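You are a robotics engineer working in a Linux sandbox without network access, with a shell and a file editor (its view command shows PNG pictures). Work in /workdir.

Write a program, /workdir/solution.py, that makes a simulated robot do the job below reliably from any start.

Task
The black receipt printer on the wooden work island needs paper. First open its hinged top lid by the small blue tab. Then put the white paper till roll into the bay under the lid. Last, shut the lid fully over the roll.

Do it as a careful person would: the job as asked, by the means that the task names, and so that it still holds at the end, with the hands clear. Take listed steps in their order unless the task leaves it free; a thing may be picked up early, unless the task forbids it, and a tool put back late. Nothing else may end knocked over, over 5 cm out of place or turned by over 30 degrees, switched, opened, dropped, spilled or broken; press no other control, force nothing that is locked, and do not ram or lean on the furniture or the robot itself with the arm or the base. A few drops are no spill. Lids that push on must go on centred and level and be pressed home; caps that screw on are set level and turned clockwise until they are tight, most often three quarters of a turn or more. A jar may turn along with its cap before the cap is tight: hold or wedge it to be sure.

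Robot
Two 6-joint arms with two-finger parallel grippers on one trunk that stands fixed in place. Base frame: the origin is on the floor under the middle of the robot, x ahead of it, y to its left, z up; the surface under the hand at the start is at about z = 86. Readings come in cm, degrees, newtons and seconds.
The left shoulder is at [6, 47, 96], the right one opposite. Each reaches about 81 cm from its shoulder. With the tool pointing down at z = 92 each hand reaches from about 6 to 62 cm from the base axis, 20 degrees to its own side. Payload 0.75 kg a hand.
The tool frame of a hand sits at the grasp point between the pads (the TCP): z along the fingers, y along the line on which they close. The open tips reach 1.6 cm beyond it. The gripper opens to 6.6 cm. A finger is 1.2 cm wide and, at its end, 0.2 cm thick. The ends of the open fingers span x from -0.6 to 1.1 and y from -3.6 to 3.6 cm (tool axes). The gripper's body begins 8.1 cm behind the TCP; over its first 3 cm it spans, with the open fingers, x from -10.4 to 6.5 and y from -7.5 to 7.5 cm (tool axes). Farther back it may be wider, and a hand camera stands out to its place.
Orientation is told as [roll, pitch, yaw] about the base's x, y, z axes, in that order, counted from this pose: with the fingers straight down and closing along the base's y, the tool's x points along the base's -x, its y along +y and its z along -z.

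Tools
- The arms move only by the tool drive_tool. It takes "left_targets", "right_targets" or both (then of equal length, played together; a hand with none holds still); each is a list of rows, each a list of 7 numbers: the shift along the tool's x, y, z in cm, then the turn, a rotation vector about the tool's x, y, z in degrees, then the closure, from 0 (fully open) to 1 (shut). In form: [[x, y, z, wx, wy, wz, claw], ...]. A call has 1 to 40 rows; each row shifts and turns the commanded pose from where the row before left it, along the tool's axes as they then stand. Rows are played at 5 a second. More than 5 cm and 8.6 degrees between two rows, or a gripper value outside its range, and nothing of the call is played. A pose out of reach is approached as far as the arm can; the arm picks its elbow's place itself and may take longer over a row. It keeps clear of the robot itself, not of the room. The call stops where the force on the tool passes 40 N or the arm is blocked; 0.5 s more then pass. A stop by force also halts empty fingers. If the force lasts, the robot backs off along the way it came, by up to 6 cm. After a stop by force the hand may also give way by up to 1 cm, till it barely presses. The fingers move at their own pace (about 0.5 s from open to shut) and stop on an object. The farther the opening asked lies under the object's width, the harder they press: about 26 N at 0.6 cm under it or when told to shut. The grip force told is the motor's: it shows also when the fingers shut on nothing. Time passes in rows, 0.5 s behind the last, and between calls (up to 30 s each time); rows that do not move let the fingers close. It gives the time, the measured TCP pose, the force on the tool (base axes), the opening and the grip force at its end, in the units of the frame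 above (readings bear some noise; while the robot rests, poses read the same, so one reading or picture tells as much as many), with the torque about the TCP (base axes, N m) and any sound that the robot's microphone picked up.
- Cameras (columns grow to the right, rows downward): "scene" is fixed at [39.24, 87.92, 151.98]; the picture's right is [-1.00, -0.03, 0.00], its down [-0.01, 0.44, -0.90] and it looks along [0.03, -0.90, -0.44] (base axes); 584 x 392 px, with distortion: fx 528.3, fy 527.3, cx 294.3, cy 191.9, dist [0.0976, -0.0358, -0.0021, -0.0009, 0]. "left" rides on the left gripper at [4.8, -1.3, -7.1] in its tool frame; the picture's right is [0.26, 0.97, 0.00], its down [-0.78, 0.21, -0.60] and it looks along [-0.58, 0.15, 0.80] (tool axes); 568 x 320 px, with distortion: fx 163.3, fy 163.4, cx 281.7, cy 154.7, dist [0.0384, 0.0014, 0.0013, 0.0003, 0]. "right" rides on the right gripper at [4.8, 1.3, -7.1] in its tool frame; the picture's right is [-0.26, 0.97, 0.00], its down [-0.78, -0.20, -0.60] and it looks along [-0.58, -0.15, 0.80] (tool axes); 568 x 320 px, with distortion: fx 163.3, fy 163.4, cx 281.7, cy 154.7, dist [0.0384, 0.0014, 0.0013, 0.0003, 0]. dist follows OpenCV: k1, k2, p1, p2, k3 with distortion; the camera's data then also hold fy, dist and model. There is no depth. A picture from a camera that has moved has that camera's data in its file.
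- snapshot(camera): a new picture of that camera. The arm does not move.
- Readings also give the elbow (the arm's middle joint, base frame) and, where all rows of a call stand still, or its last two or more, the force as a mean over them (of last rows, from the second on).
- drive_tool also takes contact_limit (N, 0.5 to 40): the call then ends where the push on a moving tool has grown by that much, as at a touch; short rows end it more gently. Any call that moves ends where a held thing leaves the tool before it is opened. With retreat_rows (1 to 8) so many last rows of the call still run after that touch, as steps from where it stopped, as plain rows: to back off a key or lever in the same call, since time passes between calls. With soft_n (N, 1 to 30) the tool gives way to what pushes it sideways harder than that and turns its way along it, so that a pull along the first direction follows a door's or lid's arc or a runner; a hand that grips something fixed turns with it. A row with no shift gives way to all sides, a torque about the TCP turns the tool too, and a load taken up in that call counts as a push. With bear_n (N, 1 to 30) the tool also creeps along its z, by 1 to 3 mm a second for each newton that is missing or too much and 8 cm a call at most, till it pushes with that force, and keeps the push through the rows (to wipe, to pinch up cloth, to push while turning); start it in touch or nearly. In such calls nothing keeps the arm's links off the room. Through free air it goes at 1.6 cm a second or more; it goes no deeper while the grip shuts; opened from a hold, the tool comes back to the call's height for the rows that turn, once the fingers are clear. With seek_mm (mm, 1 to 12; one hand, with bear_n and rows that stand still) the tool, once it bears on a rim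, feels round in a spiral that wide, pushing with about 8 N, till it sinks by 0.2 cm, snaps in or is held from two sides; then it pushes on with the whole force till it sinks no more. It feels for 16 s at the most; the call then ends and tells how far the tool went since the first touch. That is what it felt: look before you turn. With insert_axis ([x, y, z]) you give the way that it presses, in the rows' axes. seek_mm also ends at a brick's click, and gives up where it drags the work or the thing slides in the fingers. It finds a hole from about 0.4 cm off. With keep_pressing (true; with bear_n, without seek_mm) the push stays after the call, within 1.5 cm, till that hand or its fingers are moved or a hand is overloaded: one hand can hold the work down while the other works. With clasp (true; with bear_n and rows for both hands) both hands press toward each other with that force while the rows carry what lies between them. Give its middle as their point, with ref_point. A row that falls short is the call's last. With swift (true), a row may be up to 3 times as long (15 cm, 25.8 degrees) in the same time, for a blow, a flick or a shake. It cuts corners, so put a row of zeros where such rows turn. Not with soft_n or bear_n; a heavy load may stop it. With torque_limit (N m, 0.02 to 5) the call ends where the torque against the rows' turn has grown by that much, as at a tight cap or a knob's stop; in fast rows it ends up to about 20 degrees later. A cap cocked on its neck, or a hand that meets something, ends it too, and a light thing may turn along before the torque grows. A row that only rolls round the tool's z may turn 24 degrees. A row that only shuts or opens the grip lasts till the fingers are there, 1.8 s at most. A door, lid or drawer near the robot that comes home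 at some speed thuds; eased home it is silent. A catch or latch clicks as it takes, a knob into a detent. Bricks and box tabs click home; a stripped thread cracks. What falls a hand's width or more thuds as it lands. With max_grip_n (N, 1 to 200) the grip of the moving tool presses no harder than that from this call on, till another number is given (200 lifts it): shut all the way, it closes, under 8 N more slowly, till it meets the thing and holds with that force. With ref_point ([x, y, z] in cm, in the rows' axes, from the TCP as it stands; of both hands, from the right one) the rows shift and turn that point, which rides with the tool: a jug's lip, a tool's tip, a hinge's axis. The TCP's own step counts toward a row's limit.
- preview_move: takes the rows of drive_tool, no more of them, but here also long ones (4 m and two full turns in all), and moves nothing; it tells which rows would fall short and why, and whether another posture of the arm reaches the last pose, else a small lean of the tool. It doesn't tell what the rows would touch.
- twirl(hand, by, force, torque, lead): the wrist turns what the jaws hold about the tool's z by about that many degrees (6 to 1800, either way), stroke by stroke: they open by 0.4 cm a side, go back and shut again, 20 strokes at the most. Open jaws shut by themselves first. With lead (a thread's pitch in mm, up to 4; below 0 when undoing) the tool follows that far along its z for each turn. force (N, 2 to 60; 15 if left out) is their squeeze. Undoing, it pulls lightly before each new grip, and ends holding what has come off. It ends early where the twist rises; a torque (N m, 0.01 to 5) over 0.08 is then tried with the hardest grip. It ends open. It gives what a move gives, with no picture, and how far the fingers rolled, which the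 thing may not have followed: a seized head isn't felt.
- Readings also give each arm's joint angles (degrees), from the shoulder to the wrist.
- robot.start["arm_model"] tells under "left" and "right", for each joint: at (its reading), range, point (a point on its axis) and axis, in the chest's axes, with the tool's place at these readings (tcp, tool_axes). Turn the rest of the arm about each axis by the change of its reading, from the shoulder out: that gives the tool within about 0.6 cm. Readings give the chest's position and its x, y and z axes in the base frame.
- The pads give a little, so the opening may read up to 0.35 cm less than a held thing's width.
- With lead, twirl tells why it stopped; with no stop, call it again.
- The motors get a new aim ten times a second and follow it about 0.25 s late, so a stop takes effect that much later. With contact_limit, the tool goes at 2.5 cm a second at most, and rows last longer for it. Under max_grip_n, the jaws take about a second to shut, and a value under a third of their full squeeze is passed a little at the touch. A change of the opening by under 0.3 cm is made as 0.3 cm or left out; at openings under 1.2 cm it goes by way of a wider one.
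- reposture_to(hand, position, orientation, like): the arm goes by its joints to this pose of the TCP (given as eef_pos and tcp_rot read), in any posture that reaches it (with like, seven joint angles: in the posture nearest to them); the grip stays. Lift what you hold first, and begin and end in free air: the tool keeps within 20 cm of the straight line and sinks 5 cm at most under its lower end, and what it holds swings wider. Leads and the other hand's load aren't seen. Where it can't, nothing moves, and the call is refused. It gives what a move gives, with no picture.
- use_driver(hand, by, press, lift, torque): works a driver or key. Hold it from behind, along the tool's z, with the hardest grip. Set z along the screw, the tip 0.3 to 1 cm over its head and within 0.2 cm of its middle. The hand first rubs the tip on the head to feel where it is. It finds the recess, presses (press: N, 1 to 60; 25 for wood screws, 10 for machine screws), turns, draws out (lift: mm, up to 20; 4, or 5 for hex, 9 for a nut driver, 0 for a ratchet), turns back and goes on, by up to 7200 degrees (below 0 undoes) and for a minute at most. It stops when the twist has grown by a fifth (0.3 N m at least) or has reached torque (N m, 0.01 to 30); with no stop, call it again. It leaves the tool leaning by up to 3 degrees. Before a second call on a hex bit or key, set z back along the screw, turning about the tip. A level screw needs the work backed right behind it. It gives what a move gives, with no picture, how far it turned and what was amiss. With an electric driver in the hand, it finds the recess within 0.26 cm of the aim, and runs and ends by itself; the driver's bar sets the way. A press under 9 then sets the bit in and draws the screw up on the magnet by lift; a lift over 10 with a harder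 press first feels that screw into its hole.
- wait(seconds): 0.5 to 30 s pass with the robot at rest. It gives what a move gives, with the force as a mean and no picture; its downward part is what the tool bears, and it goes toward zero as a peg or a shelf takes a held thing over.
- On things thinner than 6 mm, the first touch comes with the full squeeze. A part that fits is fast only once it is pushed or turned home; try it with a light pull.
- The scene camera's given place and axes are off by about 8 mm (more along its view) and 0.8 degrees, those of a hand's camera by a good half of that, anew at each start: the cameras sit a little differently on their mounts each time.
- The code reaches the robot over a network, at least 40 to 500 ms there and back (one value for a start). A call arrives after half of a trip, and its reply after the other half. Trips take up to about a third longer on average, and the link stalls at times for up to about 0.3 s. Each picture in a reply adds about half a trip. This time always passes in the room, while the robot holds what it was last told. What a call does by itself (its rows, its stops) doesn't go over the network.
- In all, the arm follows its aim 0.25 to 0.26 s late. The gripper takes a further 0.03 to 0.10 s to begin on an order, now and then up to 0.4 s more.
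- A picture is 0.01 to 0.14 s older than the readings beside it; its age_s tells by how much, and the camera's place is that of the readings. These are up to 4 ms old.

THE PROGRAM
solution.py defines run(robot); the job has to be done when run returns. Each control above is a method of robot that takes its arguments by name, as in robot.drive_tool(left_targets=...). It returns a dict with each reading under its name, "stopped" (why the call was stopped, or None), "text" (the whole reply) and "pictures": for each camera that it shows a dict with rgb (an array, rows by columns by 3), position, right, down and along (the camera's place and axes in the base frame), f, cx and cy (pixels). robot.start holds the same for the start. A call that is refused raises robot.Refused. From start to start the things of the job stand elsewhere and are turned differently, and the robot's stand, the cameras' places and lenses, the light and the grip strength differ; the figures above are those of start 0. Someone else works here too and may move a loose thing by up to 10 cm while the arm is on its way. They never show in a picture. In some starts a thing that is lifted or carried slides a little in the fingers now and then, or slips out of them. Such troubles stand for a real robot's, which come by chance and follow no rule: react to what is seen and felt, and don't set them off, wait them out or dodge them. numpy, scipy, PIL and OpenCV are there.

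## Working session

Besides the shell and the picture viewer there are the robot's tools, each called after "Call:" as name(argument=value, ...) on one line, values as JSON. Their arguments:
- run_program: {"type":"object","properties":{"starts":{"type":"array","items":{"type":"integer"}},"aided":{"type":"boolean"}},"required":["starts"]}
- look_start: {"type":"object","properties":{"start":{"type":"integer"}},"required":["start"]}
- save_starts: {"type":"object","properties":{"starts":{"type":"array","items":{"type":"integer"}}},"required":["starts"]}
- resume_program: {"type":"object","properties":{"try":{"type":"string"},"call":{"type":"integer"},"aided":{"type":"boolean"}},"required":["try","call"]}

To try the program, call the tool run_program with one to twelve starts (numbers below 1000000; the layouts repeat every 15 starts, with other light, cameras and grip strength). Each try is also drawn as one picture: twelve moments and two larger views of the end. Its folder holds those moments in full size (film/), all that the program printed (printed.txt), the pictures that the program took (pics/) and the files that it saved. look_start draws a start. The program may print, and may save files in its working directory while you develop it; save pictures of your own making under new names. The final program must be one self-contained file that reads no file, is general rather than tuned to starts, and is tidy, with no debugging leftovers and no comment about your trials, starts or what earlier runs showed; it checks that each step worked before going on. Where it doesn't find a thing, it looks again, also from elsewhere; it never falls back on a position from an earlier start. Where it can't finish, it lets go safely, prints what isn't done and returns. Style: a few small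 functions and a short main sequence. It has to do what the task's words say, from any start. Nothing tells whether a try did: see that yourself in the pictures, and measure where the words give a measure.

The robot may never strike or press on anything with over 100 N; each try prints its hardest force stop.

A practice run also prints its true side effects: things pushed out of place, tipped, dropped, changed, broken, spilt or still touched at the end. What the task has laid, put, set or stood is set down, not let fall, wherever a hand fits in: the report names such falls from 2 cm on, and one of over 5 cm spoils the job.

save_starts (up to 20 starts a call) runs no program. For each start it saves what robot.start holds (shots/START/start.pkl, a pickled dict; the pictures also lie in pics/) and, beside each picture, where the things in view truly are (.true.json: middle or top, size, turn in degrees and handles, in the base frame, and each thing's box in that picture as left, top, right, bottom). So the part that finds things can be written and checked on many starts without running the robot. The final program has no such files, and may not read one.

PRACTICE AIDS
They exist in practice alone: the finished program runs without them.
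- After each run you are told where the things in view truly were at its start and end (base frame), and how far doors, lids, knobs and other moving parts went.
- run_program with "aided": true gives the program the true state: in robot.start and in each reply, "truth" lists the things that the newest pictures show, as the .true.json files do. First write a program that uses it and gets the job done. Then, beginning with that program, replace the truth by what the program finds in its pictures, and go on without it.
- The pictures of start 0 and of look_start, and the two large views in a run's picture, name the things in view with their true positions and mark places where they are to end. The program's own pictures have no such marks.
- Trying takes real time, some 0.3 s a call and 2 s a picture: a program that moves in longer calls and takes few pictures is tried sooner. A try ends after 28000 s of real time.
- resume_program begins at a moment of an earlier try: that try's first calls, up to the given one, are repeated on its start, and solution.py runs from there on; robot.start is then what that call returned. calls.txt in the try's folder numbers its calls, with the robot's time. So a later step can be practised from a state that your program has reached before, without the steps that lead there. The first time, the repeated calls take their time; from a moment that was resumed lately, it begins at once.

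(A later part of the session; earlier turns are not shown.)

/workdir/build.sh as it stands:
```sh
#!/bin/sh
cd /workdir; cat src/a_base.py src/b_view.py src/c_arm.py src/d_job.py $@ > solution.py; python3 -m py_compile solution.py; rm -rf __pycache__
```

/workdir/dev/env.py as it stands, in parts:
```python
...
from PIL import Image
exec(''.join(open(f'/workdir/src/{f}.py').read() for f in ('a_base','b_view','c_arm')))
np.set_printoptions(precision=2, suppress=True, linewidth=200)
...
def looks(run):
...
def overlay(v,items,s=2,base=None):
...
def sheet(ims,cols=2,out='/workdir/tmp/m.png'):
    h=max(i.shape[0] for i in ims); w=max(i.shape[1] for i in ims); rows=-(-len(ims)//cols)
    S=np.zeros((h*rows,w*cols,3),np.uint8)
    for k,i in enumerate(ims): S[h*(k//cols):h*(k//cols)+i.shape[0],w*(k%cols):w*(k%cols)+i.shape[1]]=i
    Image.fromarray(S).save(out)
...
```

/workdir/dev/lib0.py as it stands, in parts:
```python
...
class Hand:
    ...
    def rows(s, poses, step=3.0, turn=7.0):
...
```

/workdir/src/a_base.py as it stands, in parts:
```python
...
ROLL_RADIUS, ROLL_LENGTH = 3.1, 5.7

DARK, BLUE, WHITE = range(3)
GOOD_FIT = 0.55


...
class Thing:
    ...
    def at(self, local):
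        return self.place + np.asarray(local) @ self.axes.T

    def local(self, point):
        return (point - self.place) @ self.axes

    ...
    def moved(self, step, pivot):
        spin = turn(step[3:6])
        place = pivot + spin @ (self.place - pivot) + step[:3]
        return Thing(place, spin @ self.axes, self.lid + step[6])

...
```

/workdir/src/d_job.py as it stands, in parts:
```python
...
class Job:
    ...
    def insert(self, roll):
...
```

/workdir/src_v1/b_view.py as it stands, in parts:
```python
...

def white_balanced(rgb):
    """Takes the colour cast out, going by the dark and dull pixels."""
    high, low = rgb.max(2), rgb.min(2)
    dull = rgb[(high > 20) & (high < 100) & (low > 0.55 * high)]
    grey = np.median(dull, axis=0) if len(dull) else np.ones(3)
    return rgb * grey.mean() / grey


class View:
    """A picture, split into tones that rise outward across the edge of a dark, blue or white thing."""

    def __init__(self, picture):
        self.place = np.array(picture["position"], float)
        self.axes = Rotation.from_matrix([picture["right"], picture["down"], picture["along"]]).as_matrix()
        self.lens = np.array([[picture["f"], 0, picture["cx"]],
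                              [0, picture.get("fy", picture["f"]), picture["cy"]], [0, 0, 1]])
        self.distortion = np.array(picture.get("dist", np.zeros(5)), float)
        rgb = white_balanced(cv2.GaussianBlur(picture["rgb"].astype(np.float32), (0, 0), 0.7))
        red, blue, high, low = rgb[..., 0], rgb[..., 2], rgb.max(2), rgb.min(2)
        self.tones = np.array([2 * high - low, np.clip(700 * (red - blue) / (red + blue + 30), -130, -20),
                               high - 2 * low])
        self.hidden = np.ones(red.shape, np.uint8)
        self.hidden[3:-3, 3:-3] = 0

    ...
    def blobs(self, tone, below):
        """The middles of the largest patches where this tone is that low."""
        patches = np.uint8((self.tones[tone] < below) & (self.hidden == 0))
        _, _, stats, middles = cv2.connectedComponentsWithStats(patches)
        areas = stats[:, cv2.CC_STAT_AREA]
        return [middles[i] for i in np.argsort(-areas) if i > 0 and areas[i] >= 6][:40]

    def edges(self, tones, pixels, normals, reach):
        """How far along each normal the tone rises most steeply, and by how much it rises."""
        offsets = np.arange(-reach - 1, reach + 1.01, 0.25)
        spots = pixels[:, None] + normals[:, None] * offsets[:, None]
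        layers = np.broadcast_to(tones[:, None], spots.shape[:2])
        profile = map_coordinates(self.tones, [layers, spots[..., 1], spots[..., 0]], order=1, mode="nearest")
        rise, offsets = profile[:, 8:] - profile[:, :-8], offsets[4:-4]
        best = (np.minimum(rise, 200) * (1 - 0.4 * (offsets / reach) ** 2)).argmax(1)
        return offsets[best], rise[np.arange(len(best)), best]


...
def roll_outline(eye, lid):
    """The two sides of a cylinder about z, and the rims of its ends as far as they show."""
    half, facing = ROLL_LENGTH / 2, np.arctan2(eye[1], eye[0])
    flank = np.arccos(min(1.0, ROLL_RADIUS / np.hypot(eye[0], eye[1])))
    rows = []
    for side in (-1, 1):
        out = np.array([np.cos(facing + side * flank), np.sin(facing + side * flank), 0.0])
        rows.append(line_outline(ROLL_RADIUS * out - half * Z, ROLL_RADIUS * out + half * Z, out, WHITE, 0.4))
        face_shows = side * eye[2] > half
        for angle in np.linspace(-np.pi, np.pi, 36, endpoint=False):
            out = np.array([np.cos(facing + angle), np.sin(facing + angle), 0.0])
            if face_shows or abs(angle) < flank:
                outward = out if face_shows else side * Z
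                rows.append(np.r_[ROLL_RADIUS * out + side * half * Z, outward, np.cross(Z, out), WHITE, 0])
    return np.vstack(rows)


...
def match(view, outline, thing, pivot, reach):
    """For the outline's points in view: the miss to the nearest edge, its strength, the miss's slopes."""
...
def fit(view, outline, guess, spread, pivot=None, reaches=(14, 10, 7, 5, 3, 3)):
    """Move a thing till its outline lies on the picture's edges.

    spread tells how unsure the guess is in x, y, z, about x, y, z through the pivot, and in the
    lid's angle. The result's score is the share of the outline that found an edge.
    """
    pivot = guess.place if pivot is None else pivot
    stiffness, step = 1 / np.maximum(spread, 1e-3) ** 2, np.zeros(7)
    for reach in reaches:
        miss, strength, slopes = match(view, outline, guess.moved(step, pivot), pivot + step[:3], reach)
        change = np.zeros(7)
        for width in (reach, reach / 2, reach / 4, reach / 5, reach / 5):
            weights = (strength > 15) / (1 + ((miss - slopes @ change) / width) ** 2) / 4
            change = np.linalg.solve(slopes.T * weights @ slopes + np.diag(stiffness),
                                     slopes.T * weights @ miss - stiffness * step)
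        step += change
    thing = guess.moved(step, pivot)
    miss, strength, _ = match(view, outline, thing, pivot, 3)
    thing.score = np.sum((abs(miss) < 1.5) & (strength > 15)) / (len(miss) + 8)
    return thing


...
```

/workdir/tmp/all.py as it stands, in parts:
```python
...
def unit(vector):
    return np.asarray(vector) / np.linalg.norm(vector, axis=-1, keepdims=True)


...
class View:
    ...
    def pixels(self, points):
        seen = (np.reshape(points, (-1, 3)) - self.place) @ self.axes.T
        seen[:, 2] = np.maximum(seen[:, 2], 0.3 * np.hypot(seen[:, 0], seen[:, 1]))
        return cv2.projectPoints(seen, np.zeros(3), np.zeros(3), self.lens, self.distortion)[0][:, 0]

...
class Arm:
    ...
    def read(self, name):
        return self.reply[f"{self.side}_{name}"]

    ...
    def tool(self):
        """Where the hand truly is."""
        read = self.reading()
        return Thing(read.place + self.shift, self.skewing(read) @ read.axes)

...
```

```bash
cd /workdir && cut -c1-175 runs/014_start1/log.txt | sed -n 28,140p; echo; tail -22 runs/014_start5/log.txt | cut -c1-175
```

```text
r t56.4 n3 goal[ 39.8   0.3 103.2   0.   32.   90. ] err[-0.14  0.04 -0.27] F[ 6. 12. -2.] o6.61 q[63. -2. 56.]  
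r t58.5 nhome goal[ 29.5 -49.1 116.    0.    0.    0. ] err[ 0.61  0.06 -0.52] F[11.  1.  7.] o6.61 q[ 90.  -0. 109.]  
l t62.0 nhome goal[ 29.5  45.9 117.    0.    0.    0. ] err[ 0.38 -0.07 -0.92] F[ 1. -2. -9.] o6.61 q[ 92.   0. 108.]  
  scene #4 lid:92.1[65.8, 5.9, 103.2] roll:[46.8, -20.0, 88.8]0
    fit prin 0.87 at[65.11  4.25 94.93] d[ 0.06  0.2  -0.  ] r[-0.  -0.  -0.8] lid 91.4
  scene #5 lid:92.1[65.8, 5.9, 103.2] roll:[46.8, -20.0, 88.8]0
    fit prin 0.87 at[65.13  4.24 94.93] d[ 0.02 -0.01 -0.  ] r[-0. -0. -0.] lid 91.4
    fit roll 0.90 at[ 45.76 -22.08  88.39] d[-0.23 -0.11  0.02] r[-0.  0. -0.] lid 0.0
r t67.1 n16 goal[ 42.7 -24.1 100.9   0.   20.    0. ] err[-0.   -0.18 -0.55] F[-10.  -8.  -3.] o6.61 q[98. -2. 57.]  
  look right #6 lens[ 0.36  0.02 -0.91] 0.81 lid:92.1[65.8, 5.9, 103.2] roll:[46.8, -20.0, 88.8]0
    fit roll 0.87 at[ 46.31 -21.89  88.81] d[0.55 0.19 0.41] r[ 0. -0. -0.] lid 0.0
r t69.3 n5 goal[ 43.3 -23.9  95.3   0.   20.    0. ] err[0.11 0.04 0.01] F[1. 1. 6.] o6.61 q[103.  -2.  48.]  
  look right #7 lens[ 0.36  0.02 -0.91] 0.81 lid:92.1[65.8, 5.9, 103.2] roll:[46.8, -20.0, 88.8]0
    fit roll 0.82 at[ 46.34 -21.74  88.81] d[ 0.03  0.15 -0.  ] r[ 0. -0. -0.] lid 0.0
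r t71.5 n5 goal[ 43.3 -23.8  90.3   0.   20.    0. ] err[-0.02 -0.18 -0.1 ] F[2. 0. 6.] o6.61 q[108.  -3.  38.]  
r t72.7 n2 goal[ 43.3 -23.8  90.3   0.   20.    0. ] err[-0.14  0.   -0.26] F[-10.  -8.   2.] o6.61 q[108.  -2.  38.]  
r t73.8 n2 goal[ 43.3 -23.8  90.3   0.   20.    0. ] err[0.16 0.2  0.09] F[-11.  -6.  -1.] o6.61 q[107.  -2.  38.]  
r t74.9 n2 goal[ 43.3 -23.8  90.3   0.   20.    0. ] err[-0.06  0.06 -0.27] F[13.  9. -3.] o6.61 q[108.  -2.  38.]  
r t76.1 n2 goal[ 43.3 -23.8  90.3   0.   20.    0. ] err[ 0.1   0.08 -0.07] F[ -0.   1. -10.] o6.61 q[108.  -2.  38.]  
  look right #8 lens[ 0.36  0.02 -0.91] 0.81 lid:92.1[65.8, 5.9, 103.2] roll:[46.8, -20.0, 88.8]0
    fit roll 0.59 at[ 46.37 -21.59  88.85] d[0.04 0.15 0.05] r[-0. -0. -0.] lid 0.0
    fit roll 0.57 at[ 46.38 -21.59  88.84] d[-1.55  0.08  0.47] r[-0. -0. -0.] lid 0.0
    fit roll 0.57 at[ 46.38 -21.59  88.85] d[ 0.37 -1.7   0.47] r[-0. -0. -0.] lid 0.0
    fit roll 0.57 at[ 46.38 -21.59  88.85] d[-1.13 -2.41  0.47] r[-0. -0. -0.] lid 0.0
    fit roll 0.57 at[ 46.37 -21.6   88.85] d[-0.34 -0.29  0.47] r[-0. -0. -0.] lid 0.0
r t77.8 n2 goal[ 44.2 -23.1  90.3   0.   20.    0. ] err[-0.02  0.01  0.02] F[-12.  -8.  -1.] o6.61 q[105.  -2.  39.]  
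r t80.0 n7 goal[ 46.7 -21.4  90.3   0.   20.    0. ] err[-0.04  0.11  0.01] F[-12.  -8.  -1.] o6.61 q[98. -2. 41.]  
r t81.5 n3 goal[ 46.7 -21.4  90.3   0.   20.    0. ] err[-0.05  0.19  0.01] F[-2. -2.  2.] o6.05 q[98. -2. 42.]  
r t83.0 n4 goal[ 46.7 -21.4  91.5   0.   20.    0. ] err[ 0.13 -0.   -0.15] F[  2.   1. -10.] o6.05 q[97. -2. 44.]  
r t86.8 n15 goal[41.  -6.4 91.5  0.  20.   0. ] err[-0.02 -0.04 -0.08] F[-11. -14.  -3.] o6.05 q[80. -3. 50.]  
  look right #9 lens[ 0.36  0.02 -0.91] 0.81 lid:92.1[65.8, 5.9, 103.2] roll:[41.4, -5.4, 90.0]0
    fit roll 0.64 at[40.76 -6.76 90.02] d[-0.14  0.1   0.05] r[-3.3  1.  -0. ] lid 0.0
r t88.4 n2 goal[41.2 -6.5 91.3  0.  20.   0. ] err[0.02 0.02 0.1 ] F[ -7. -10.   0.] o6.05 q[80. -2. 50.]  
r t90.4 n6 goal[41.2 -6.5 90.   0.  20.   0. ] err[-0.04 -0.09  0.31] F[ 2.  3. 12.] o6.05 q[81. -2. 48.]  
r t92.0 n3 goal[41.2 -6.5 90.   0.  20.   0. ] err[-0.11 -0.14 -0.27] F[2. 4. 5.] o6.61 q[81. -2. 48.]  
r t95.1 n12 goal[41.2 -6.5 99.   0.  20.   0. ] err[0.03 0.1  0.03] F[ 1.  1. -8.] o6.61 q[70. -3. 62.]  
r t97.1 nhome goal[ 29.5 -49.1 116.    0.    0.    0. ] err[ 0.64  0.07 -0.53] F[12.  1.  7.] o6.61 q[ 90.  -0. 109.]  
l t102.0 n21 goal[ 43.3   3.7 102.5   0.   28.    0. ] err[-0.1   0.29 -0.57] F[-12.  14.  -5.] o6.61 q[70. -2. 60.]  
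  look left #10 lens[-0.33  0.32  0.27] 0.86 lid:92.1[65.8, 5.9, 103.2] roll:[41.5, -5.6, 88.8]0
    fit prin 0.69 at[65.23  5.33 95.67] d[0.1  1.09 0.74] r[ 0.9 -0.1 -0.2] lid 91.4
    cal left skew[-2.  -1.2 -3.7] shift[-0.62 -2.19  0.29] change[-0.09 -1.07 -0.7 ]
l t104.2 n4 goal[ 38.6  -3.4 102.6   0.   28.    0. ] err[ 0.13  0.18 -0.52] F[-12.  18.  -8.] o6.61 q[61. -2. 64.]  
  look left #11 lens[-0.33  0.32  0.27] 0.86 lid:92.1[65.8, 5.9, 103.2] roll:[41.5, -5.6, 88.8]0
    fit roll 0.74 at[40.77 -7.23 88.55] d[-0.15 -0.42 -0.3 ] r[-0.  0.  0.] lid 0.0
    fit roll 0.72 at[40.78 -7.25 88.52] d[ 0.17 -0.21  0.14] r[-0.  0.  0.] lid 0.0
    fit roll 0.42 at[ 70.04 -43.05  88.53] d[0.64 0.87 0.15] r[-0. -0.  0.] lid 0.0
l t106.4 n5 goal[38.4 -3.8 96.3  0.  28.   0. ] err[-0.08  0.04 -0.25] F[ 2. -4.  5.] o6.61 q[69. -2. 54.]  
  look left #12 lens[-0.33  0.32  0.27] 0.86 lid:92.1[65.8, 5.9, 103.2] roll:[41.5, -5.6, 88.8]0
    fit roll 0.72 at[40.95 -7.35 88.52] d[ 0.18 -0.12 -0.03] r[-0.  0.  0.] lid 0.0
    fit roll 0.70 at[40.98 -7.37 88.49] d[-1.64  1.48  0.11] r[-0.  0.  0.] lid 0.0
    fit roll 0.75 at[40.96 -7.35 88.5 ] d[ 0.21 -0.24  0.13] r[-0.  0.  0.] lid 0.0
    fit roll 0.63 at[ 64.5  -36.93  88.48] d[1.12 0.34 0.1 ] r[ 0. -0.  0.] lid 0.0
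l t108.9 n6 goal[38.6 -3.9 91.2  0.  28.   0. ] err[ 0.06  0.01 -0.04] F[ 2. -4.  6.] o6.61 q[74. -2. 46.]  
  look left #13 lens[-0.33  0.32  0.27] 0.86 lid:92.1[65.8, 5.9, 103.2] roll:[41.5, -5.6, 88.8]0
    fit roll 0.61 at[41.07 -7.46 88.54] d[ 0.11 -0.1   0.04] r[-0.  0.  0.] lid 0.0
    fit roll 0.60 at[41.07 -7.46 88.54] d[-0.06  0.14  0.16] r[-0.  0.  0.] lid 0.0
l t110.5 n2 goal[39.3 -4.8 91.3  0.  28.   0. ] err[ 0.08  0.04 -0.01] F[-13.  16.  -2.] o6.61 q[70. -2. 48.]  
l t112.9 n8 goal[41.  -7.3 91.3  0.  28.   0. ] err[-0.11 -0.18  0.11] F[-14.  22.  -3.] o6.61 q[58. -2. 53.]  
l t114.5 n3 goal[41.  -7.3 91.3  0.  28.   0. ] err[-0.03 -0.24  0.12] F[-13.  21.   0.] o6.03 q[57. -2. 54.]  
l t116.4 n6 goal[41.  -7.3 94.8  0.  28.   0. ] err[ 0.02  0.11 -0.58] F[-1.  2. -8.] o6.08 q[54. -2. 58.]  
!!! FAILED the left arm stopped: stopped in row 1 (left hand): the held thing left the tool; the commanded pose is now the measured one
l t117.6 n12 goal[ 43.5   3.2 101.4 -13.8  28.    0. ] err[ -2.41 -10.46  -6.89] F[ 1. -1.  1.] o0.0 q[54. -2. 59.] ['stopped in row 1 (left hand): the held thing left the too

    fit prin 0.72 at[70.98  8.17 96.94] d[ 0.31 -0.77 -0.25] r[-0.7  1.4 -4.6] lid 0.8
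    cal left skew[8.2 2.2 0.5] shift[-1.72 -0.91  0.85] change[-0.93 -0.91 -0.15]
r t31.9 n32 goal[44.6  2.3 93.5  0.  32.  90. ] err[-0.09 -0.2  -0.59] F[3. 4. 5.] o0.0 q[68. -4. 42.]  
r t34.2 n7 goal[44.6  2.3 88.3  0.  32.  90. ] err[0.03 0.53 2.4 ] F[ 1.  5. 24.] o0.0 q[72. -3. 33.]  
l t36.0 n4 goal[ 50.6  12.3  98.3 -20.   80.  -90. ] err[ 0.06  0.14 -0.33] F[-12.   7.   6.] o6.6 q[112. -35. -45.]  
l t37.4 n2 goal[ 50.6  12.3  98.3 -20.   80.  -90. ] err[ 0.03 -0.1  -0.01] F[  1.   2. -10.] o6.6 q[112. -35. -45.]  
l t40.2 n9 goal[ 53.6   7.   98.3 -20.   80.  -90. ] err[0.03 0.08 0.15] F[-14.  10.   3.] o6.6 q[ 97. -40. -40.]  
l t47.4 n31 goal[ 54.3   7.7 105.3 -20.   94.  -90. ] err[-0.   -0.06 -0.3 ] F[-15.   9.   3.] o6.6 q[ 96. -30. -49.]  
l t53.5 n25 goal[ 68.2   7.3 115.4  -8.   97.  -90. ] err[-0.03 -0.17  0.08] F[-18.  13.   2.] o6.6 q[ 47. -51. -14.]  
l t55.8 n6 goal[ 58.3  14.2 115.7   0.   90.  -90. ] err[-0.06 -0.19 -0.14] F[18. -9.  1.] o6.6 q[ 90.   1. -16.]  
r t58.8 n10 goal[ 44.6   2.3 104.5   0.   32.   90. ] err[-0.03 -0.03 -1.09] F[-15. -19.  -9.] o0.0 q[53. -4. 59.]  
r t60.7 n3 goal[ 44.6   2.3 104.5   0.   32.   90. ] err[-0.05  0.03 -0.91] F[ -8. -10.  -4.] o6.6 q[53. -4. 59.]  
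r t63.0 nhome goal[ 29.6 -47.  117.4   0.    0.    0. ] err[ 0.62  0.07 -0.54] F[12.  1.  9.] o6.6 q[ 90.  -0. 109.]  
l t66.6 nhome goal[ 28.3  46.1 116.8   0.    0.    0. ] err[ 0.55 -0.04 -0.58] F[12. -1.  7.] o6.6 q[ 91.  -0. 108.]  
  scene #4 lid:95.0[71.2, 5.9, 103.1] roll:[47.8, -19.8, 88.8]0
    fit prin 0.79 at[69.64  6.72 96.28] d[-0.12  0.09 -0.  ] r[ 0.  0. -0.] lid 92.5
  scene #5 lid:95.0[71.2, 5.9, 103.1] roll:[47.8, -19.8, 88.8]0
    fit prin 0.79 at[69.63  6.72 96.28] d[-0.01 -0.   -0.  ] r[0. 0. 0.] lid 92.5
    fit roll 0.80 at[ 47.39 -19.49  89.69] d[ 0.19 -0.32 -0.04] r[-0. -0. -0.] lid 0.0
r t72.7 n18 goal[ 44.4 -21.5 102.2   0.   20.    0. ] err[-0.27 -0.23 -0.53] F[-13. -10.  -4.] o6.6 q[95. -4. 57.]  
  look right #6 lens[ 0.64  0.09 -0.26] 0.89 lid:95.0[71.2, 5.9, 103.1] roll:[47.8, -19.8, 88.8]0
!!! FAILED the roll is not where it was
```

```bash
cd /workdir && head -12 runs/014_start5/log.txt | cut -c1-175; cat > tmp/q.py <<'E'
import sys; sys.path.insert(0,'dev')
from env import *
ims=[]
def show(run,i):
    v=looks(run)[i]
    it=[]
    if v.fits:
        f=max(v.fits,key=lambda f:f[2].score); it=[(globals()[f[0]],f[2])]
        print(run,i,[round(float(f[2].score),2) for f in v.fits])
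    ims.append(overlay(v,it,s=1.5))
for i in (0,1,2,6): show('014_start5',i)
for i in (8,9,10,13): show('014_start1',i)
sheet(ims,2)
E
python3 tmp/q.py
```

```text
  scene #0 lid:-0.0[62.6, 5.9, 95.5] roll:[47.8, -19.8, 88.8]0
    fit prin 0.70 at[70.3   5.96 95.66] d[ 0.55 -0.6   0.26] r[ 0.1 -0.1  0.4] lid 0.0
    fit prin 0.70 at[70.08  6.23 95.92] d[ 1.31 -5.85  0.52] r[  0.1  -0.1 -19.3] lid -0.0
    fit prin 0.70 at[70.52  5.66 95.4 ] d[ 1.75  4.63 -0.  ] r[ 0.1 -0.2 20.2] lid 0.1
    fit prin 0.71 at[69.77  6.64 96.28] d[  3.8  -10.31   0.88] r[  0.1  -0.  -38.9] lid -0.0
    fit prin 0.70 at[70.01  6.26 95.9 ] d[ 6.35 -4.7   0.5 ] r[ 0.  -0.3  0.8] lid 1.0
    fit prin 0.70 at[69.76  6.56 96.17] d[ 7.   -9.55  0.77] r[  0.   -0.3 -18.9] lid 1.0
r t7.7 n24 goal[ 47.8   2.2 106.3   0.   34.5   0. ] err[ 0.06 -0.17  0.05] F[-21. -25. -13.] o6.6 q[31. -1. 73.]  
  look right #1 lens[ 0.64  0.09 -0.26] 0.89 lid:-0.0[62.6, 5.9, 95.5] roll:[47.8, -19.8, 88.8]0
    fit prin 0.61 at[70.91  5.57 96.01] d[ 1.15 -1.06 -0.28] r[ 0.4 -2.8 -2.8] lid 0.1
    cal right skew[ 3.2  2.1 -2.2] shift[-0.42  0.02  1.41] change[-0.42  0.02  1.41]
r t10.8 nhome goal[ 29.6 -47.  117.4   0.    0.    0. ] err[ 0.64  0.08 -0.47] F[12.  1. 10.] o6.6 q[ 90.   0. 108.]  
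014_start5 0 [0.7, 0.7, 0.7, 0.71, 0.29, 0.17, 0.19, 0.7, 0.7, 0.24, 0.18, 0.25, 0.3, 0.19, 0.22, 0.26, 0.19, 0.16, 0.15, 0.18, 0.28, 0.24, 0.18, 0.23, 0.18, 0.22, 0.2, 0.15, 0.15, 0.19, 0.16, 0.18, 0.19, 0.12, 0.12, 0.17, 0.2, 0.17, 0.17, 0.19, 0.14, 0.13]
014_start5 1 [0.61, 0.21, 0.22]
014_start5 2 [0.65, 0.46]
014_start5 6 [0.18, 0.04, 0.15, 0.06, 0.18, 0.08, 0.04, 0.18, 0.21, 0.24, 0.19]
014_start1 8 [0.59, 0.57, 0.57, 0.25, 0.09, 0.57, 0.3, 0.0, 0.57, 0.0, 0.0, 0.0]
014_start1 9 [0.64]
014_start1 10 [0.69, 0.16]
014_start1 13 [0.61, 0.6, 0.34, 0.0, 0.0]
```

View /workdir/tmp/m.png

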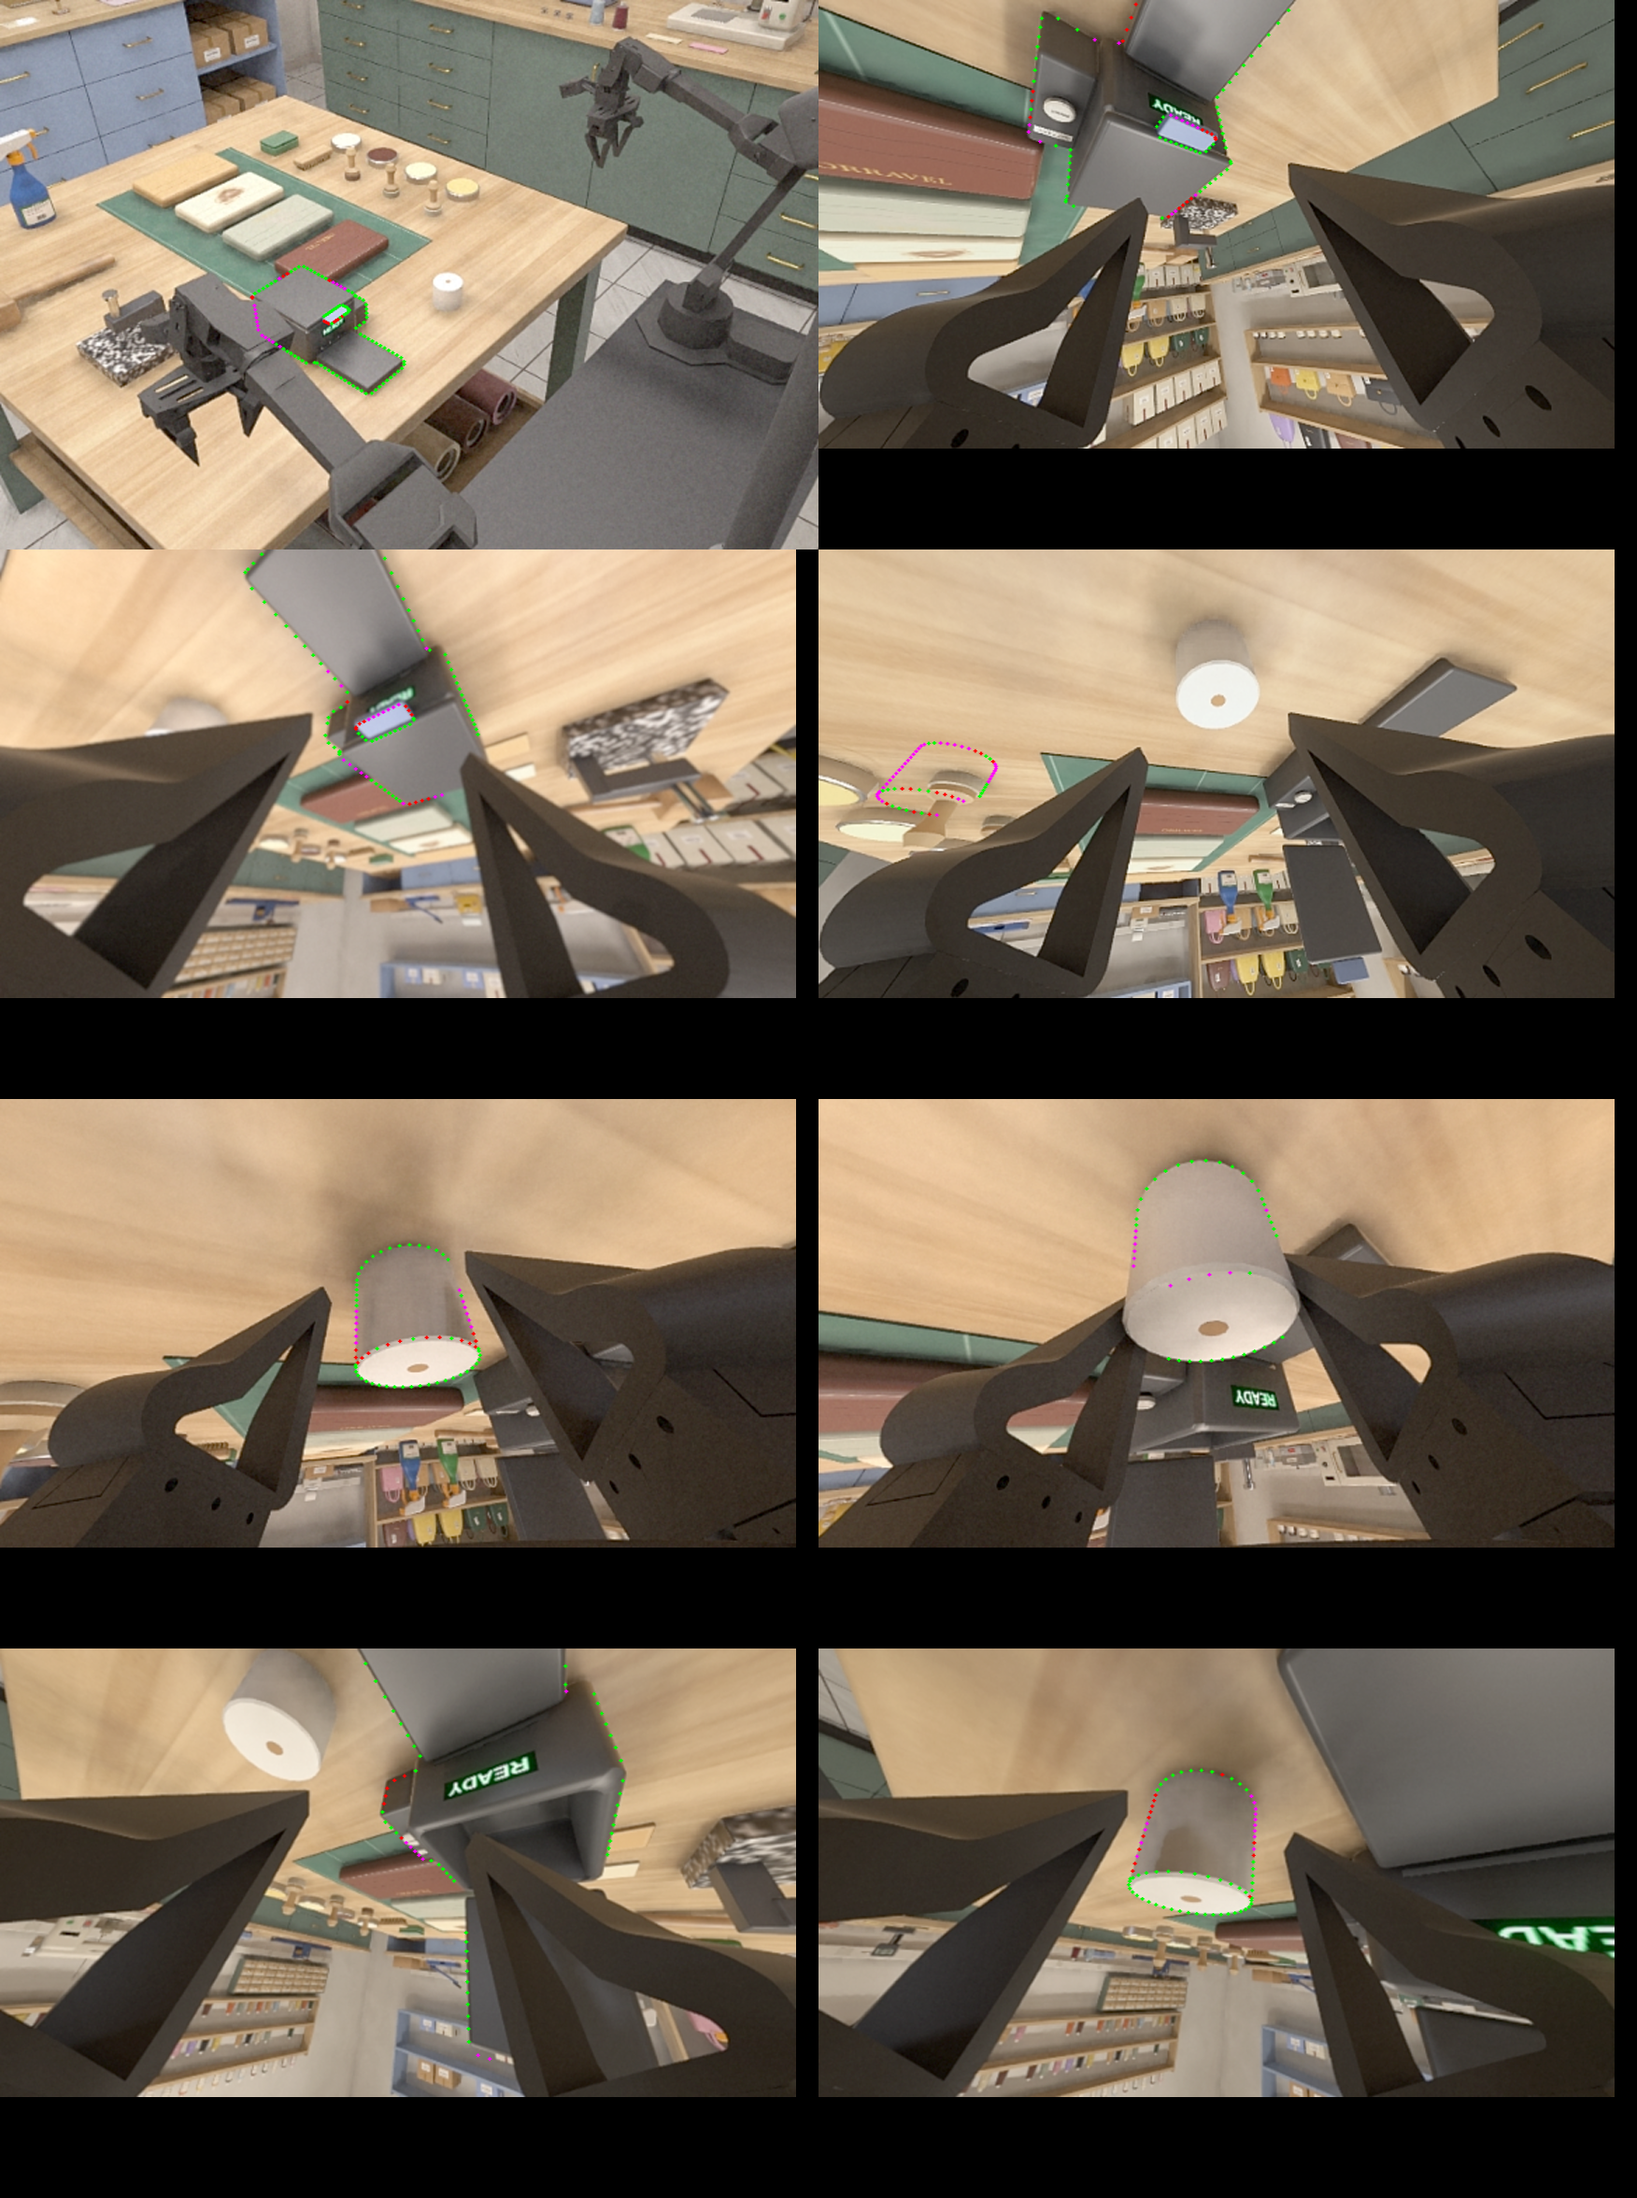

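```bash
cd /workdir && cat > tmp/q.py <<'E'
import sys; sys.path.insert(0,'dev')
from env import *
def gains(raw):
    rgb=cv2.GaussianBlur(raw.astype(np.float32),(0,0),.7)
    high, low = rgb.max(2), rgb.min(2)
    dull = np.median(rgb[(high > 20) & (high < 100) & (low > 0.55 * high)],axis=0)
    r,g,b=rgb.transpose(2,0,1)
    m=(r>120)&(r<250)&(r>g)&(g>b)&(b<0.8*r)&(b>.3*r)
    wood=np.median(rgb[m]/rgb[m][:,1:2],axis=0)
    return rgb,dull/dull[1],wood,m.mean()
for run in ('012_start1','014_start1','014_start5','013_start0','013_start10','010_start13'):
    try: V=looks(run)
    except Exception as e: print(run,e); continue
    for i,v in enumerate(V):
        f=[f for f in v.fits if f[0]=='roll_outline' and f[2].score>.55]
        rgb,d,w,m=gains(v.raw); s=''
        if f:
            t=f[0][2]; e=unit((v.place-t.place)*[1,1,0])
            px=np.int32(v.pixels([t.place+2.85*Z+2*e,t.place+3.1*e])); 
            try: s=f'top {rgb[px[0,1],px[0,0]].round()} side {rgb[px[1,1],px[1,0]].round()}'
            except: pass
        if f or run!='012_start1': print(run,i,v.side,'dull',d,'wood',w,round(m,2),s)
E
python3 tmp/q.py | head -60
```

```text
012_start1 6 scene dull [1.08 1.   0.92] wood [1.26 1.   0.68] 0.45 top [255. 244. 224.] side [177. 154. 127.]
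012_start1 7 right dull [1.23 1.   0.84] wood [1.31 1.   0.69] 0.5 top [254. 244. 220.] side [170. 138. 115.]
012_start1 8 right dull [1.22 1.   0.82] wood [1.31 1.   0.69] 0.52 top [254. 242. 219.] side [166. 134. 111.]
012_start1 9 right dull [1.23 1.   0.82] wood [1.3 1.  0.7] 0.54 top [246. 223. 201.] side [128. 106.  89.]
012_start1 12 right dull [1.19 1.   0.84] wood [1.31 1.   0.7 ] 0.39 top [255. 255. 249.] side [121.  87.  54.]
012_start1 15 left dull [1.17 1.   0.82] wood [1.27 1.   0.69] 0.31 top [207. 193. 172.] side [131. 111.  91.]
012_start1 16 left dull [1.17 1.   0.82] wood [1.27 1.   0.68] 0.33 top [209. 196. 175.] side [114.  96.  78.]
012_start1 17 left dull [1.18 1.   0.81] wood [1.27 1.   0.68] 0.37 top [210. 199. 179.] side [100.  85.  71.]
014_start1 0 scene dull [1.09 1.   0.91] wood [1.26 1.   0.68] 0.45 
014_start1 1 right dull [1.18 1.   0.85] wood [1.31 1.   0.7 ] 0.36 
014_start1 2 left dull [1.14 1.   0.81] wood [1.27 1.   0.69] 0.43 
014_start1 3 left dull [1.11 1.   0.87] wood [1.26 1.   0.69] 0.27 
014_start1 4 scene dull [1.1 1.  0.9] wood [1.26 1.   0.69] 0.45 
014_start1 5 scene dull [1.1 1.  0.9] wood [1.26 1.   0.69] 0.45 top [255. 244. 226.] side [175. 152. 125.]
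014_start1 6 right dull [1.21 1.   0.86] wood [1.31 1.   0.69] 0.47 top [242. 219. 197.] side [148. 120. 100.]
014_start1 7 right dull [1.22 1.   0.85] wood [1.31 1.   0.69] 0.5 top [248. 224. 201.] side [147. 119. 100.]
014_start1 8 right dull [1.23 1.   0.82] wood [1.31 1.   0.69] 0.5 top [229. 208. 186.] side [116.  96.  82.]
014_start1 9 right dull [1.18 1.   0.85] wood [1.32 1.   0.69] 0.5 top [171. 153. 134.] side [158. 134. 118.]
014_start1 10 left dull [1.12 1.   0.86] wood [1.27 1.   0.68] 0.38 
014_start1 11 left dull [1.13 1.   0.86] wood [1.26 1.   0.7 ] 0.25 top [199. 186. 165.] side [116.  98.  80.]
014_start1 12 left dull [1.07 1.   0.85] wood [1.26 1.   0.69] 0.26 top [205. 192. 171.] side [105.  90.  75.]
014_start1 13 left dull [1.05 1.   0.86] wood [1.28 1.   0.69] 0.27 top [219. 206. 185.] side [95. 83. 71.]
014_start5 0 scene dull [0.99 1.   0.92] wood [1.24 1.   0.73] 0.32 
014_start5 1 right dull [1.16 1.   0.8 ] wood [1.23 1.   0.71] 0.24 
014_start5 2 left dull [1.21 1.   0.78] wood [1.26 1.   0.73] 0.44 
014_start5 3 left dull [1.16 1.   0.85] wood [1.24 1.   0.76] 0.35 
014_start5 4 scene dull [0.99 1.   0.92] wood [1.24 1.   0.73] 0.32 
014_start5 5 scene dull [0.99 1.   0.92] wood [1.24 1.   0.73] 0.32 top [255. 255. 254.] side [196. 170. 148.]
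014_start5 6 right dull [1.2  1.   0.78] wood [1.23 1.   0.73] 0.51 
013_start0 0 right dull [1.04 1.   0.82] wood [1.29 1.   0.7 ] 0.32 
013_start0 1 left dull [1.11 1.   0.81] wood [1.34 1.   0.67] 0.44 
013_start0 2 left dull [1.16 1.   0.85] wood [1.29 1.   0.73] 0.41 
013_start0 3 left dull [1.15 1.   0.87] wood [1.23 1.   0.78] 0.31 
013_start0 4 left dull [1.22 1.   0.8 ] wood [1.34 1.   0.66] 0.41 
013_start0 5 scene dull [1.04 1.   0.92] wood [1.25 1.   0.71] 0.31 
013_start10 0 right dull [1.15 1.   0.84] wood [1.26 1.   0.74] 0.3 
013_start10 1 left dull [1.09 1.   0.82] wood [1.31 1.   0.69] 0.46 
013_start10 2 left dull [1.13 1.   0.89] wood [1.29 1.   0.7 ] 0.3 
013_start10 3 left dull [1.12 1.   0.89] wood [1.29 1.   0.71] 0.19 
013_start10 4 left dull [1.2  1.   0.84] wood [1.32 1.   0.69] 0.39 
013_start10 5 scene dull [1.14 1.   0.89] wood [1.18 1.   0.82] 0.61 
010_start13 0 right dull [1.21 1.   0.81] wood [1.26 1.   0.76] 0.33 
010_start13 1 left dull [1.15 1.   0.81] wood [1.23 1.   0.74] 0.34 
010_start13 2 left dull [1.09 1.   0.87] wood [1.22 1.   0.76] 0.29 
010_start13 3 left dull [1.05 1.   0.95] wood [1.2  1.   0.77] 0.2 
010_start13 4 scene dull [1.09 1.   0.97] wood [1.31 1.   0.74] 0.29 
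010_start13 5 scene dull [1.1  1.   0.98] wood [1.31 1.   0.73] 0.3 
010_start13 6 left dull [1.09 1.   0.89] wood [1.22 1.   0.82] 0.15 
010_start13 7 left dull [1.13 1.   0.86] wood [1.24 1.   0.74] 0.37 
```

```bash
cd /workdir && python3 - <<'E'
p='src/b_view.py'; s=open(p).read()
old=s[s.index("def white_balanced"):s.index("class View:")]
new='''def white_balanced(rgb):
    """Takes the colour cast out, going by the wood that fills much of every picture."""
    red, green, blue = np.moveaxis(rgb, 2, 0)
    wood = rgb[(red > 120) & (red < 250) & (red > green) & (green > blue) & (blue < 0.75 * red)]
    cast = np.median(wood / wood[:, 1:2], axis=0) / WOOD_COLOUR if len(wood) else np.ones(3)
    return rgb / np.clip(cast, 0.85, 1.15)


'''
s=s.replace(old,new)
old=s[s.index("        red, blue, high, low = rgb[..., 0]"):s.index("        self.hidden = np.ones")]
new='''        red, blue, high, low = rgb[..., 0], rgb[..., 2], rgb.max(2), rgb.min(2)
        colour = 400 * (high - low) / (high + low + 30)
        warmth = np.clip(700 * (red - blue) / (red + blue + 30), -130, -20)
        self.tones = np.array([(2 * high - low, warmth, np.maximum(red, rgb[..., 1]) - 2 * blue), (colour, warmth, colour)])
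'''
s=s.replace(old,new)
s=s.replace("self.tones[tone] < below","self.tones[0, tone] < below")
s=s.replace('''        profile = map_coordinates(self.tones, [layers, spots[..., 1], spots[..., 0]], order=1, mode="nearest")
        rise, offsets = profile[:, 8:] - profile[:, :-8], offsets[4:-4]
''','''        profiles = np.array([map_coordinates(stack, [layers, spots[..., 1], spots[..., 0]], order=1, mode="nearest")
                             for stack in self.tones])
        rise, offsets = (profiles[..., 8:] - profiles[..., :-8]).max(0), offsets[4:-4]
''')
s=s.replace('''                rows.append(np.r_[ROLL_RADIUS * out + side * half * Z, outward, np.cross(Z, out), WHITE, 0])''','''                rim = (ROLL_RADIUS - 0.12) * out + side * (half - 0.05) * Z
                rows.append(np.r_[rim, outward, np.cross(Z, out), WHITE, 0])''')
s=s.replace('''    miss, strength, _ = match(view, outline, thing, pivot, 3)
    thing.score = np.sum((abs(miss) < 1.5) & (strength > 15)) / (len(miss) + 8)''','''    miss, strength, slopes = match(view, outline, thing, pivot, 3.5)
    tolerance = 1.1 + 0.06 * np.linalg.norm(slopes[:, :3], axis=1)
    thing.score = np.sum((abs(miss) < tolerance) & (strength > 15)) / (len(miss) + 8)''')
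open(p,'w').write(s)
p='src/a_base.py'; s=open(p).read()
s=s.replace("DARK, BLUE, WHITE = range(3)\n","DARK, BLUE, WHITE = range(3)\nWOOD_COLOUR = np.array([1.2, 1.0, 0.77])\n")
open(p,'w').write(s)
E
cat > dev/ev.py <<'E'
"""Convergence and scores of the fits on logged looks.  usage: ev.py SRC runs..."""
import sys; sys.path.insert(0,'/workdir/dev')
from env import *
src=sys.argv[1]
exec(''.join(open(f'/workdir/{src}/{f}.py').read() for f in ('a_base','b_view')))
rng=np.random.default_rng(0); res={}
for run in sys.argv[2:]:
    for i,v in enumerate(looks(run)):
        if not v.fits or v.side=='scene': continue
        for what in {f[0] for f in v.fits}:
            t=max((f[2] for f in v.fits if f[0]==what),key=lambda t:t.score)
            if t.score<.55: continue
            o=globals()[what]; roll=what[0]=='r'
            piv=t.place if roll else v.tool.place
            sp=[2,2,.7,0,0,0,0] if roll else [1.5]*3+[3]*3+[3]
            ref=fit(v,o,t,sp,piv); errs=[];sc=[]
            for k in range(6):
                d=rng.normal(size=7)*([.6,.6,.3,0,0,0,0] if roll else [.7]*3+[1.5]*3+[1])
                u=fit(v,o,ref.moved(d,piv),sp,piv)
                errs.append(np.linalg.norm(u.at(ref.local(piv))-piv)); sc.append(u.score)
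            res.setdefault(what,[]).append((ref.score,errs,sc,f'{run}#{i}'))
for what,R in res.items():
    s=np.array([r[0] for r in R]); e=np.array([r[1] for r in R]); sc=np.array([r[2] for r in R])
    print(src,what,len(R),'score pct',np.percentile(s,[0,10,50,90]),'err pct',np.percentile(e,[50,75,90,97]),'scores of off>1:',np.sort(sc[e>1])[::-1][:8], 'worst',[r[3] for r in sorted(R,key=lambda r:r[0])[:3]])
E
R="010_start13 012_start1 013_start0 013_start1 013_start10 013_start5 014_start1 014_start5"; (python3 dev/ev.py src_v1 $R > tmp/a.txt & python3 dev/ev.py src $R; wait; cat tmp/a.txt)
```

```text
src printer_outline 30 score pct [0.65 0.8  0.83 0.88] err pct [0.13 0.34 0.85 1.9 ] scores of off>1: [0.77 0.66 0.63 0.61 0.58 0.57 0.56 0.53] worst ['013_start0#2', '013_start0#4', '010_start13#7']
src roll_outline 14 score pct [0.61 0.79 0.85 0.88] err pct [0.01 0.02 0.05 0.08] scores of off>1: [] worst ['014_start1#9', '014_start1#8', '012_start1#12']
src_v1 printer_outline 30 score pct [0.61 0.79 0.84 0.89] err pct [0.13 0.34 0.85 1.9 ] scores of off>1: [0.73 0.63 0.62 0.59 0.57 0.57 0.56 0.5 ] worst ['013_start0#2', '013_start0#4', '010_start13#7']
src_v1 roll_outline 14 score pct [0.64 0.81 0.86 0.89] err pct [0.01 0.02 0.06 0.07] scores of off>1: [] worst ['014_start1#9', '012_start1#12', '012_start1#17']
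```

```bash
cd /workdir && sed -i "s#exec(''.join(open(f'/workdir/src/{f}.py')#import os\nexec(''.join(open(f'/workdir/{os.environ.get(\"SRC\",\"src\")}/{f}.py')#" dev/env.py && python3 - <<'E'
s=open('/workdir/dev/ev.py').read()
s=s.replace("""src=sys.argv[1]
exec(''.join(open(f'/workdir/{src}/{f}.py').read() for f in ('a_base','b_view')))
""","src=os.environ.get('SRC','src')\n").replace("sys.argv[2:]","sys.argv[1:]")
s+="""    if os.environ.get('V') and what[0]=='p':
        for r in R: print('  ',r[3],round(r[0],2),np.array(r[1]),np.array(r[2]))
"""
open('/workdir/dev/ev.py','w').write(s)
E
R="010_start13 012_start1 013_start0 013_start1 013_start10 013_start5 014_start1 014_start5"; (SRC=src_v1 python3 dev/ev.py $R > tmp/a.txt & V=1 python3 dev/ev.py $R; wait; cat tmp/a.txt)
```

```text
src printer_outline 30 score pct [0.65 0.8  0.83 0.88] err pct [0.13 0.34 0.85 1.9 ] scores of off>1: [0.77 0.66 0.63 0.61 0.58 0.57 0.56 0.53] worst ['013_start0#2', '013_start0#4', '010_start13#7']
   010_start13#0 0.81 [0.31 0.24 0.35 0.49 0.27 0.17] [0.77 0.8  0.84 0.74 0.78 0.8 ]
   010_start13#1 0.83 [0.28 0.4  0.46 0.39 0.57 0.37] [0.85 0.87 0.88 0.82 0.84 0.84]
   010_start13#2 0.88 [0.08 0.06 1.2  0.91 0.85 0.04] [0.89 0.89 0.77 0.7  0.69 0.89]
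   010_start13#7 0.77 [0.52 0.66 0.33 0.22 0.15 0.23] [0.78 0.78 0.76 0.78 0.81 0.75]
   012_start1#0 0.82 [0.15 0.24 0.11 0.36 0.05 0.12] [0.82 0.81 0.81 0.8  0.81 0.81]
   012_start1#1 0.84 [0.07 1.26 0.05 0.1  0.04 0.05] [0.85 0.56 0.84 0.83 0.84 0.84]
   012_start1#2 0.87 [0.74 0.54 0.03 0.65 0.11 0.66] [0.75 0.75 0.88 0.74 0.87 0.68]
   013_start0#0 0.81 [0.3  0.17 0.14 0.13 0.34 0.32] [0.78 0.8  0.81 0.81 0.83 0.81]
   013_start0#1 0.87 [0.29 0.08 0.28 0.03 0.15 0.03] [0.86 0.86 0.84 0.86 0.85 0.87]
   013_start0#2 0.65 [0.38 0.38 0.65 0.9  0.86 0.39] [0.66 0.67 0.66 0.81 0.81 0.67]
   013_start0#4 0.75 [0.48 0.27 0.06 1.38 0.37 1.51] [0.73 0.78 0.76 0.63 0.78 0.61]
   013_start1#0 0.83 [2.13 0.12 0.22 2.23 0.05 0.02] [0.58 0.83 0.87 0.32 0.83 0.83]
   013_start1#1 0.82 [0.09 0.12 0.05 0.1  0.04 0.06] [0.81 0.83 0.82 0.83 0.82 0.82]
   013_start1#2 0.88 [0.04 0.57 0.02 0.65 0.01 0.03] [0.87 0.77 0.87 0.77 0.88 0.88]
   013_start1#4 0.83 [0.04 0.08 0.1  0.11 0.11 0.07] [0.83 0.83 0.83 0.83 0.83 0.83]
   013_start10#0 0.83 [0.07 0.08 0.12 0.47 0.09 2.91] [0.83 0.84 0.84 0.85 0.83 0.57]
   013_start10#1 0.82 [0.03 0.24 0.08 0.12 0.15 0.07] [0.82 0.83 0.82 0.83 0.82 0.82]
   013_start10#2 0.88 [0.01 0.03 0.05 0.03 0.3  0.03] [0.88 0.88 0.87 0.87 0.67 0.88]
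   013_start10#4 0.83 [0.11 0.11 0.06 0.22 0.04 0.09] [0.83 0.83 0.83 0.83 0.83 0.83]
   013_start5#0 0.83 [3.82 0.05 0.08 0.3  0.1  0.3 ] [0.27 0.83 0.83 0.83 0.83 0.83]
   013_start5#1 0.87 [0.09 0.18 0.05 0.08 0.06 0.09] [0.87 0.88 0.88 0.88 0.86 0.88]
   013_start5#2 0.83 [0.08 0.86 1.   0.06 0.88 0.05] [0.82 0.78 0.84 0.83 0.79 0.83]
   013_start5#4 0.88 [0.1  0.31 0.43 0.07 0.44 0.03] [0.88 0.88 0.88 0.88 0.88 0.88]
   014_start1#1 0.83 [0.16 0.08 0.15 0.11 0.08 0.04] [0.82 0.83 0.82 0.83 0.83 0.82]
   014_start1#2 0.87 [0.13 0.08 0.07 0.13 0.09 0.21] [0.87 0.87 0.88 0.86 0.86 0.88]
   014_start1#3 0.85 [0.04 0.06 0.1  0.12 0.04 0.02] [0.85 0.84 0.86 0.86 0.85 0.85]
   014_start1#10 0.85 [0.13 0.16 0.13 0.06 0.28 0.34] [0.87 0.86 0.86 0.83 0.86 0.84]
   014_start5#1 0.88 [0.34 2.6  0.03 0.07 2.72 0.13] [0.85 0.66 0.88 0.88 0.53 0.87]
   014_start5#2 0.91 [0.22 0.12 0.15 0.09 0.33 0.28] [0.91 0.91 0.91 0.9  0.92 0.9 ]
   014_start5#3 0.81 [0.16 0.08 0.9  0.05 0.26 0.91] [0.81 0.8  0.87 0.8  0.8  0.87]
src roll_outline 14 score pct [0.61 0.79 0.85 0.88] err pct [0.01 0.02 0.05 0.08] scores of off>1: [] worst ['014_start1#9', '014_start1#8', '012_start1#12']
src_v1 printer_outline 30 score pct [0.61 0.65 0.72 0.84] err pct [0.13 0.26 0.71 2.27] scores of off>1: [0.54 0.54 0.54 0.52 0.52 0.43 0.42 0.39] worst ['013_start5#0', '014_start5#1', '013_start0#4']
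src_v1 roll_outline 14 score pct [0.57 0.62 0.74 0.85] err pct [0.01 0.02 0.04 0.06] scores of off>1: [] worst ['014_start1#8', '014_start1#13', '012_start1#17']
```

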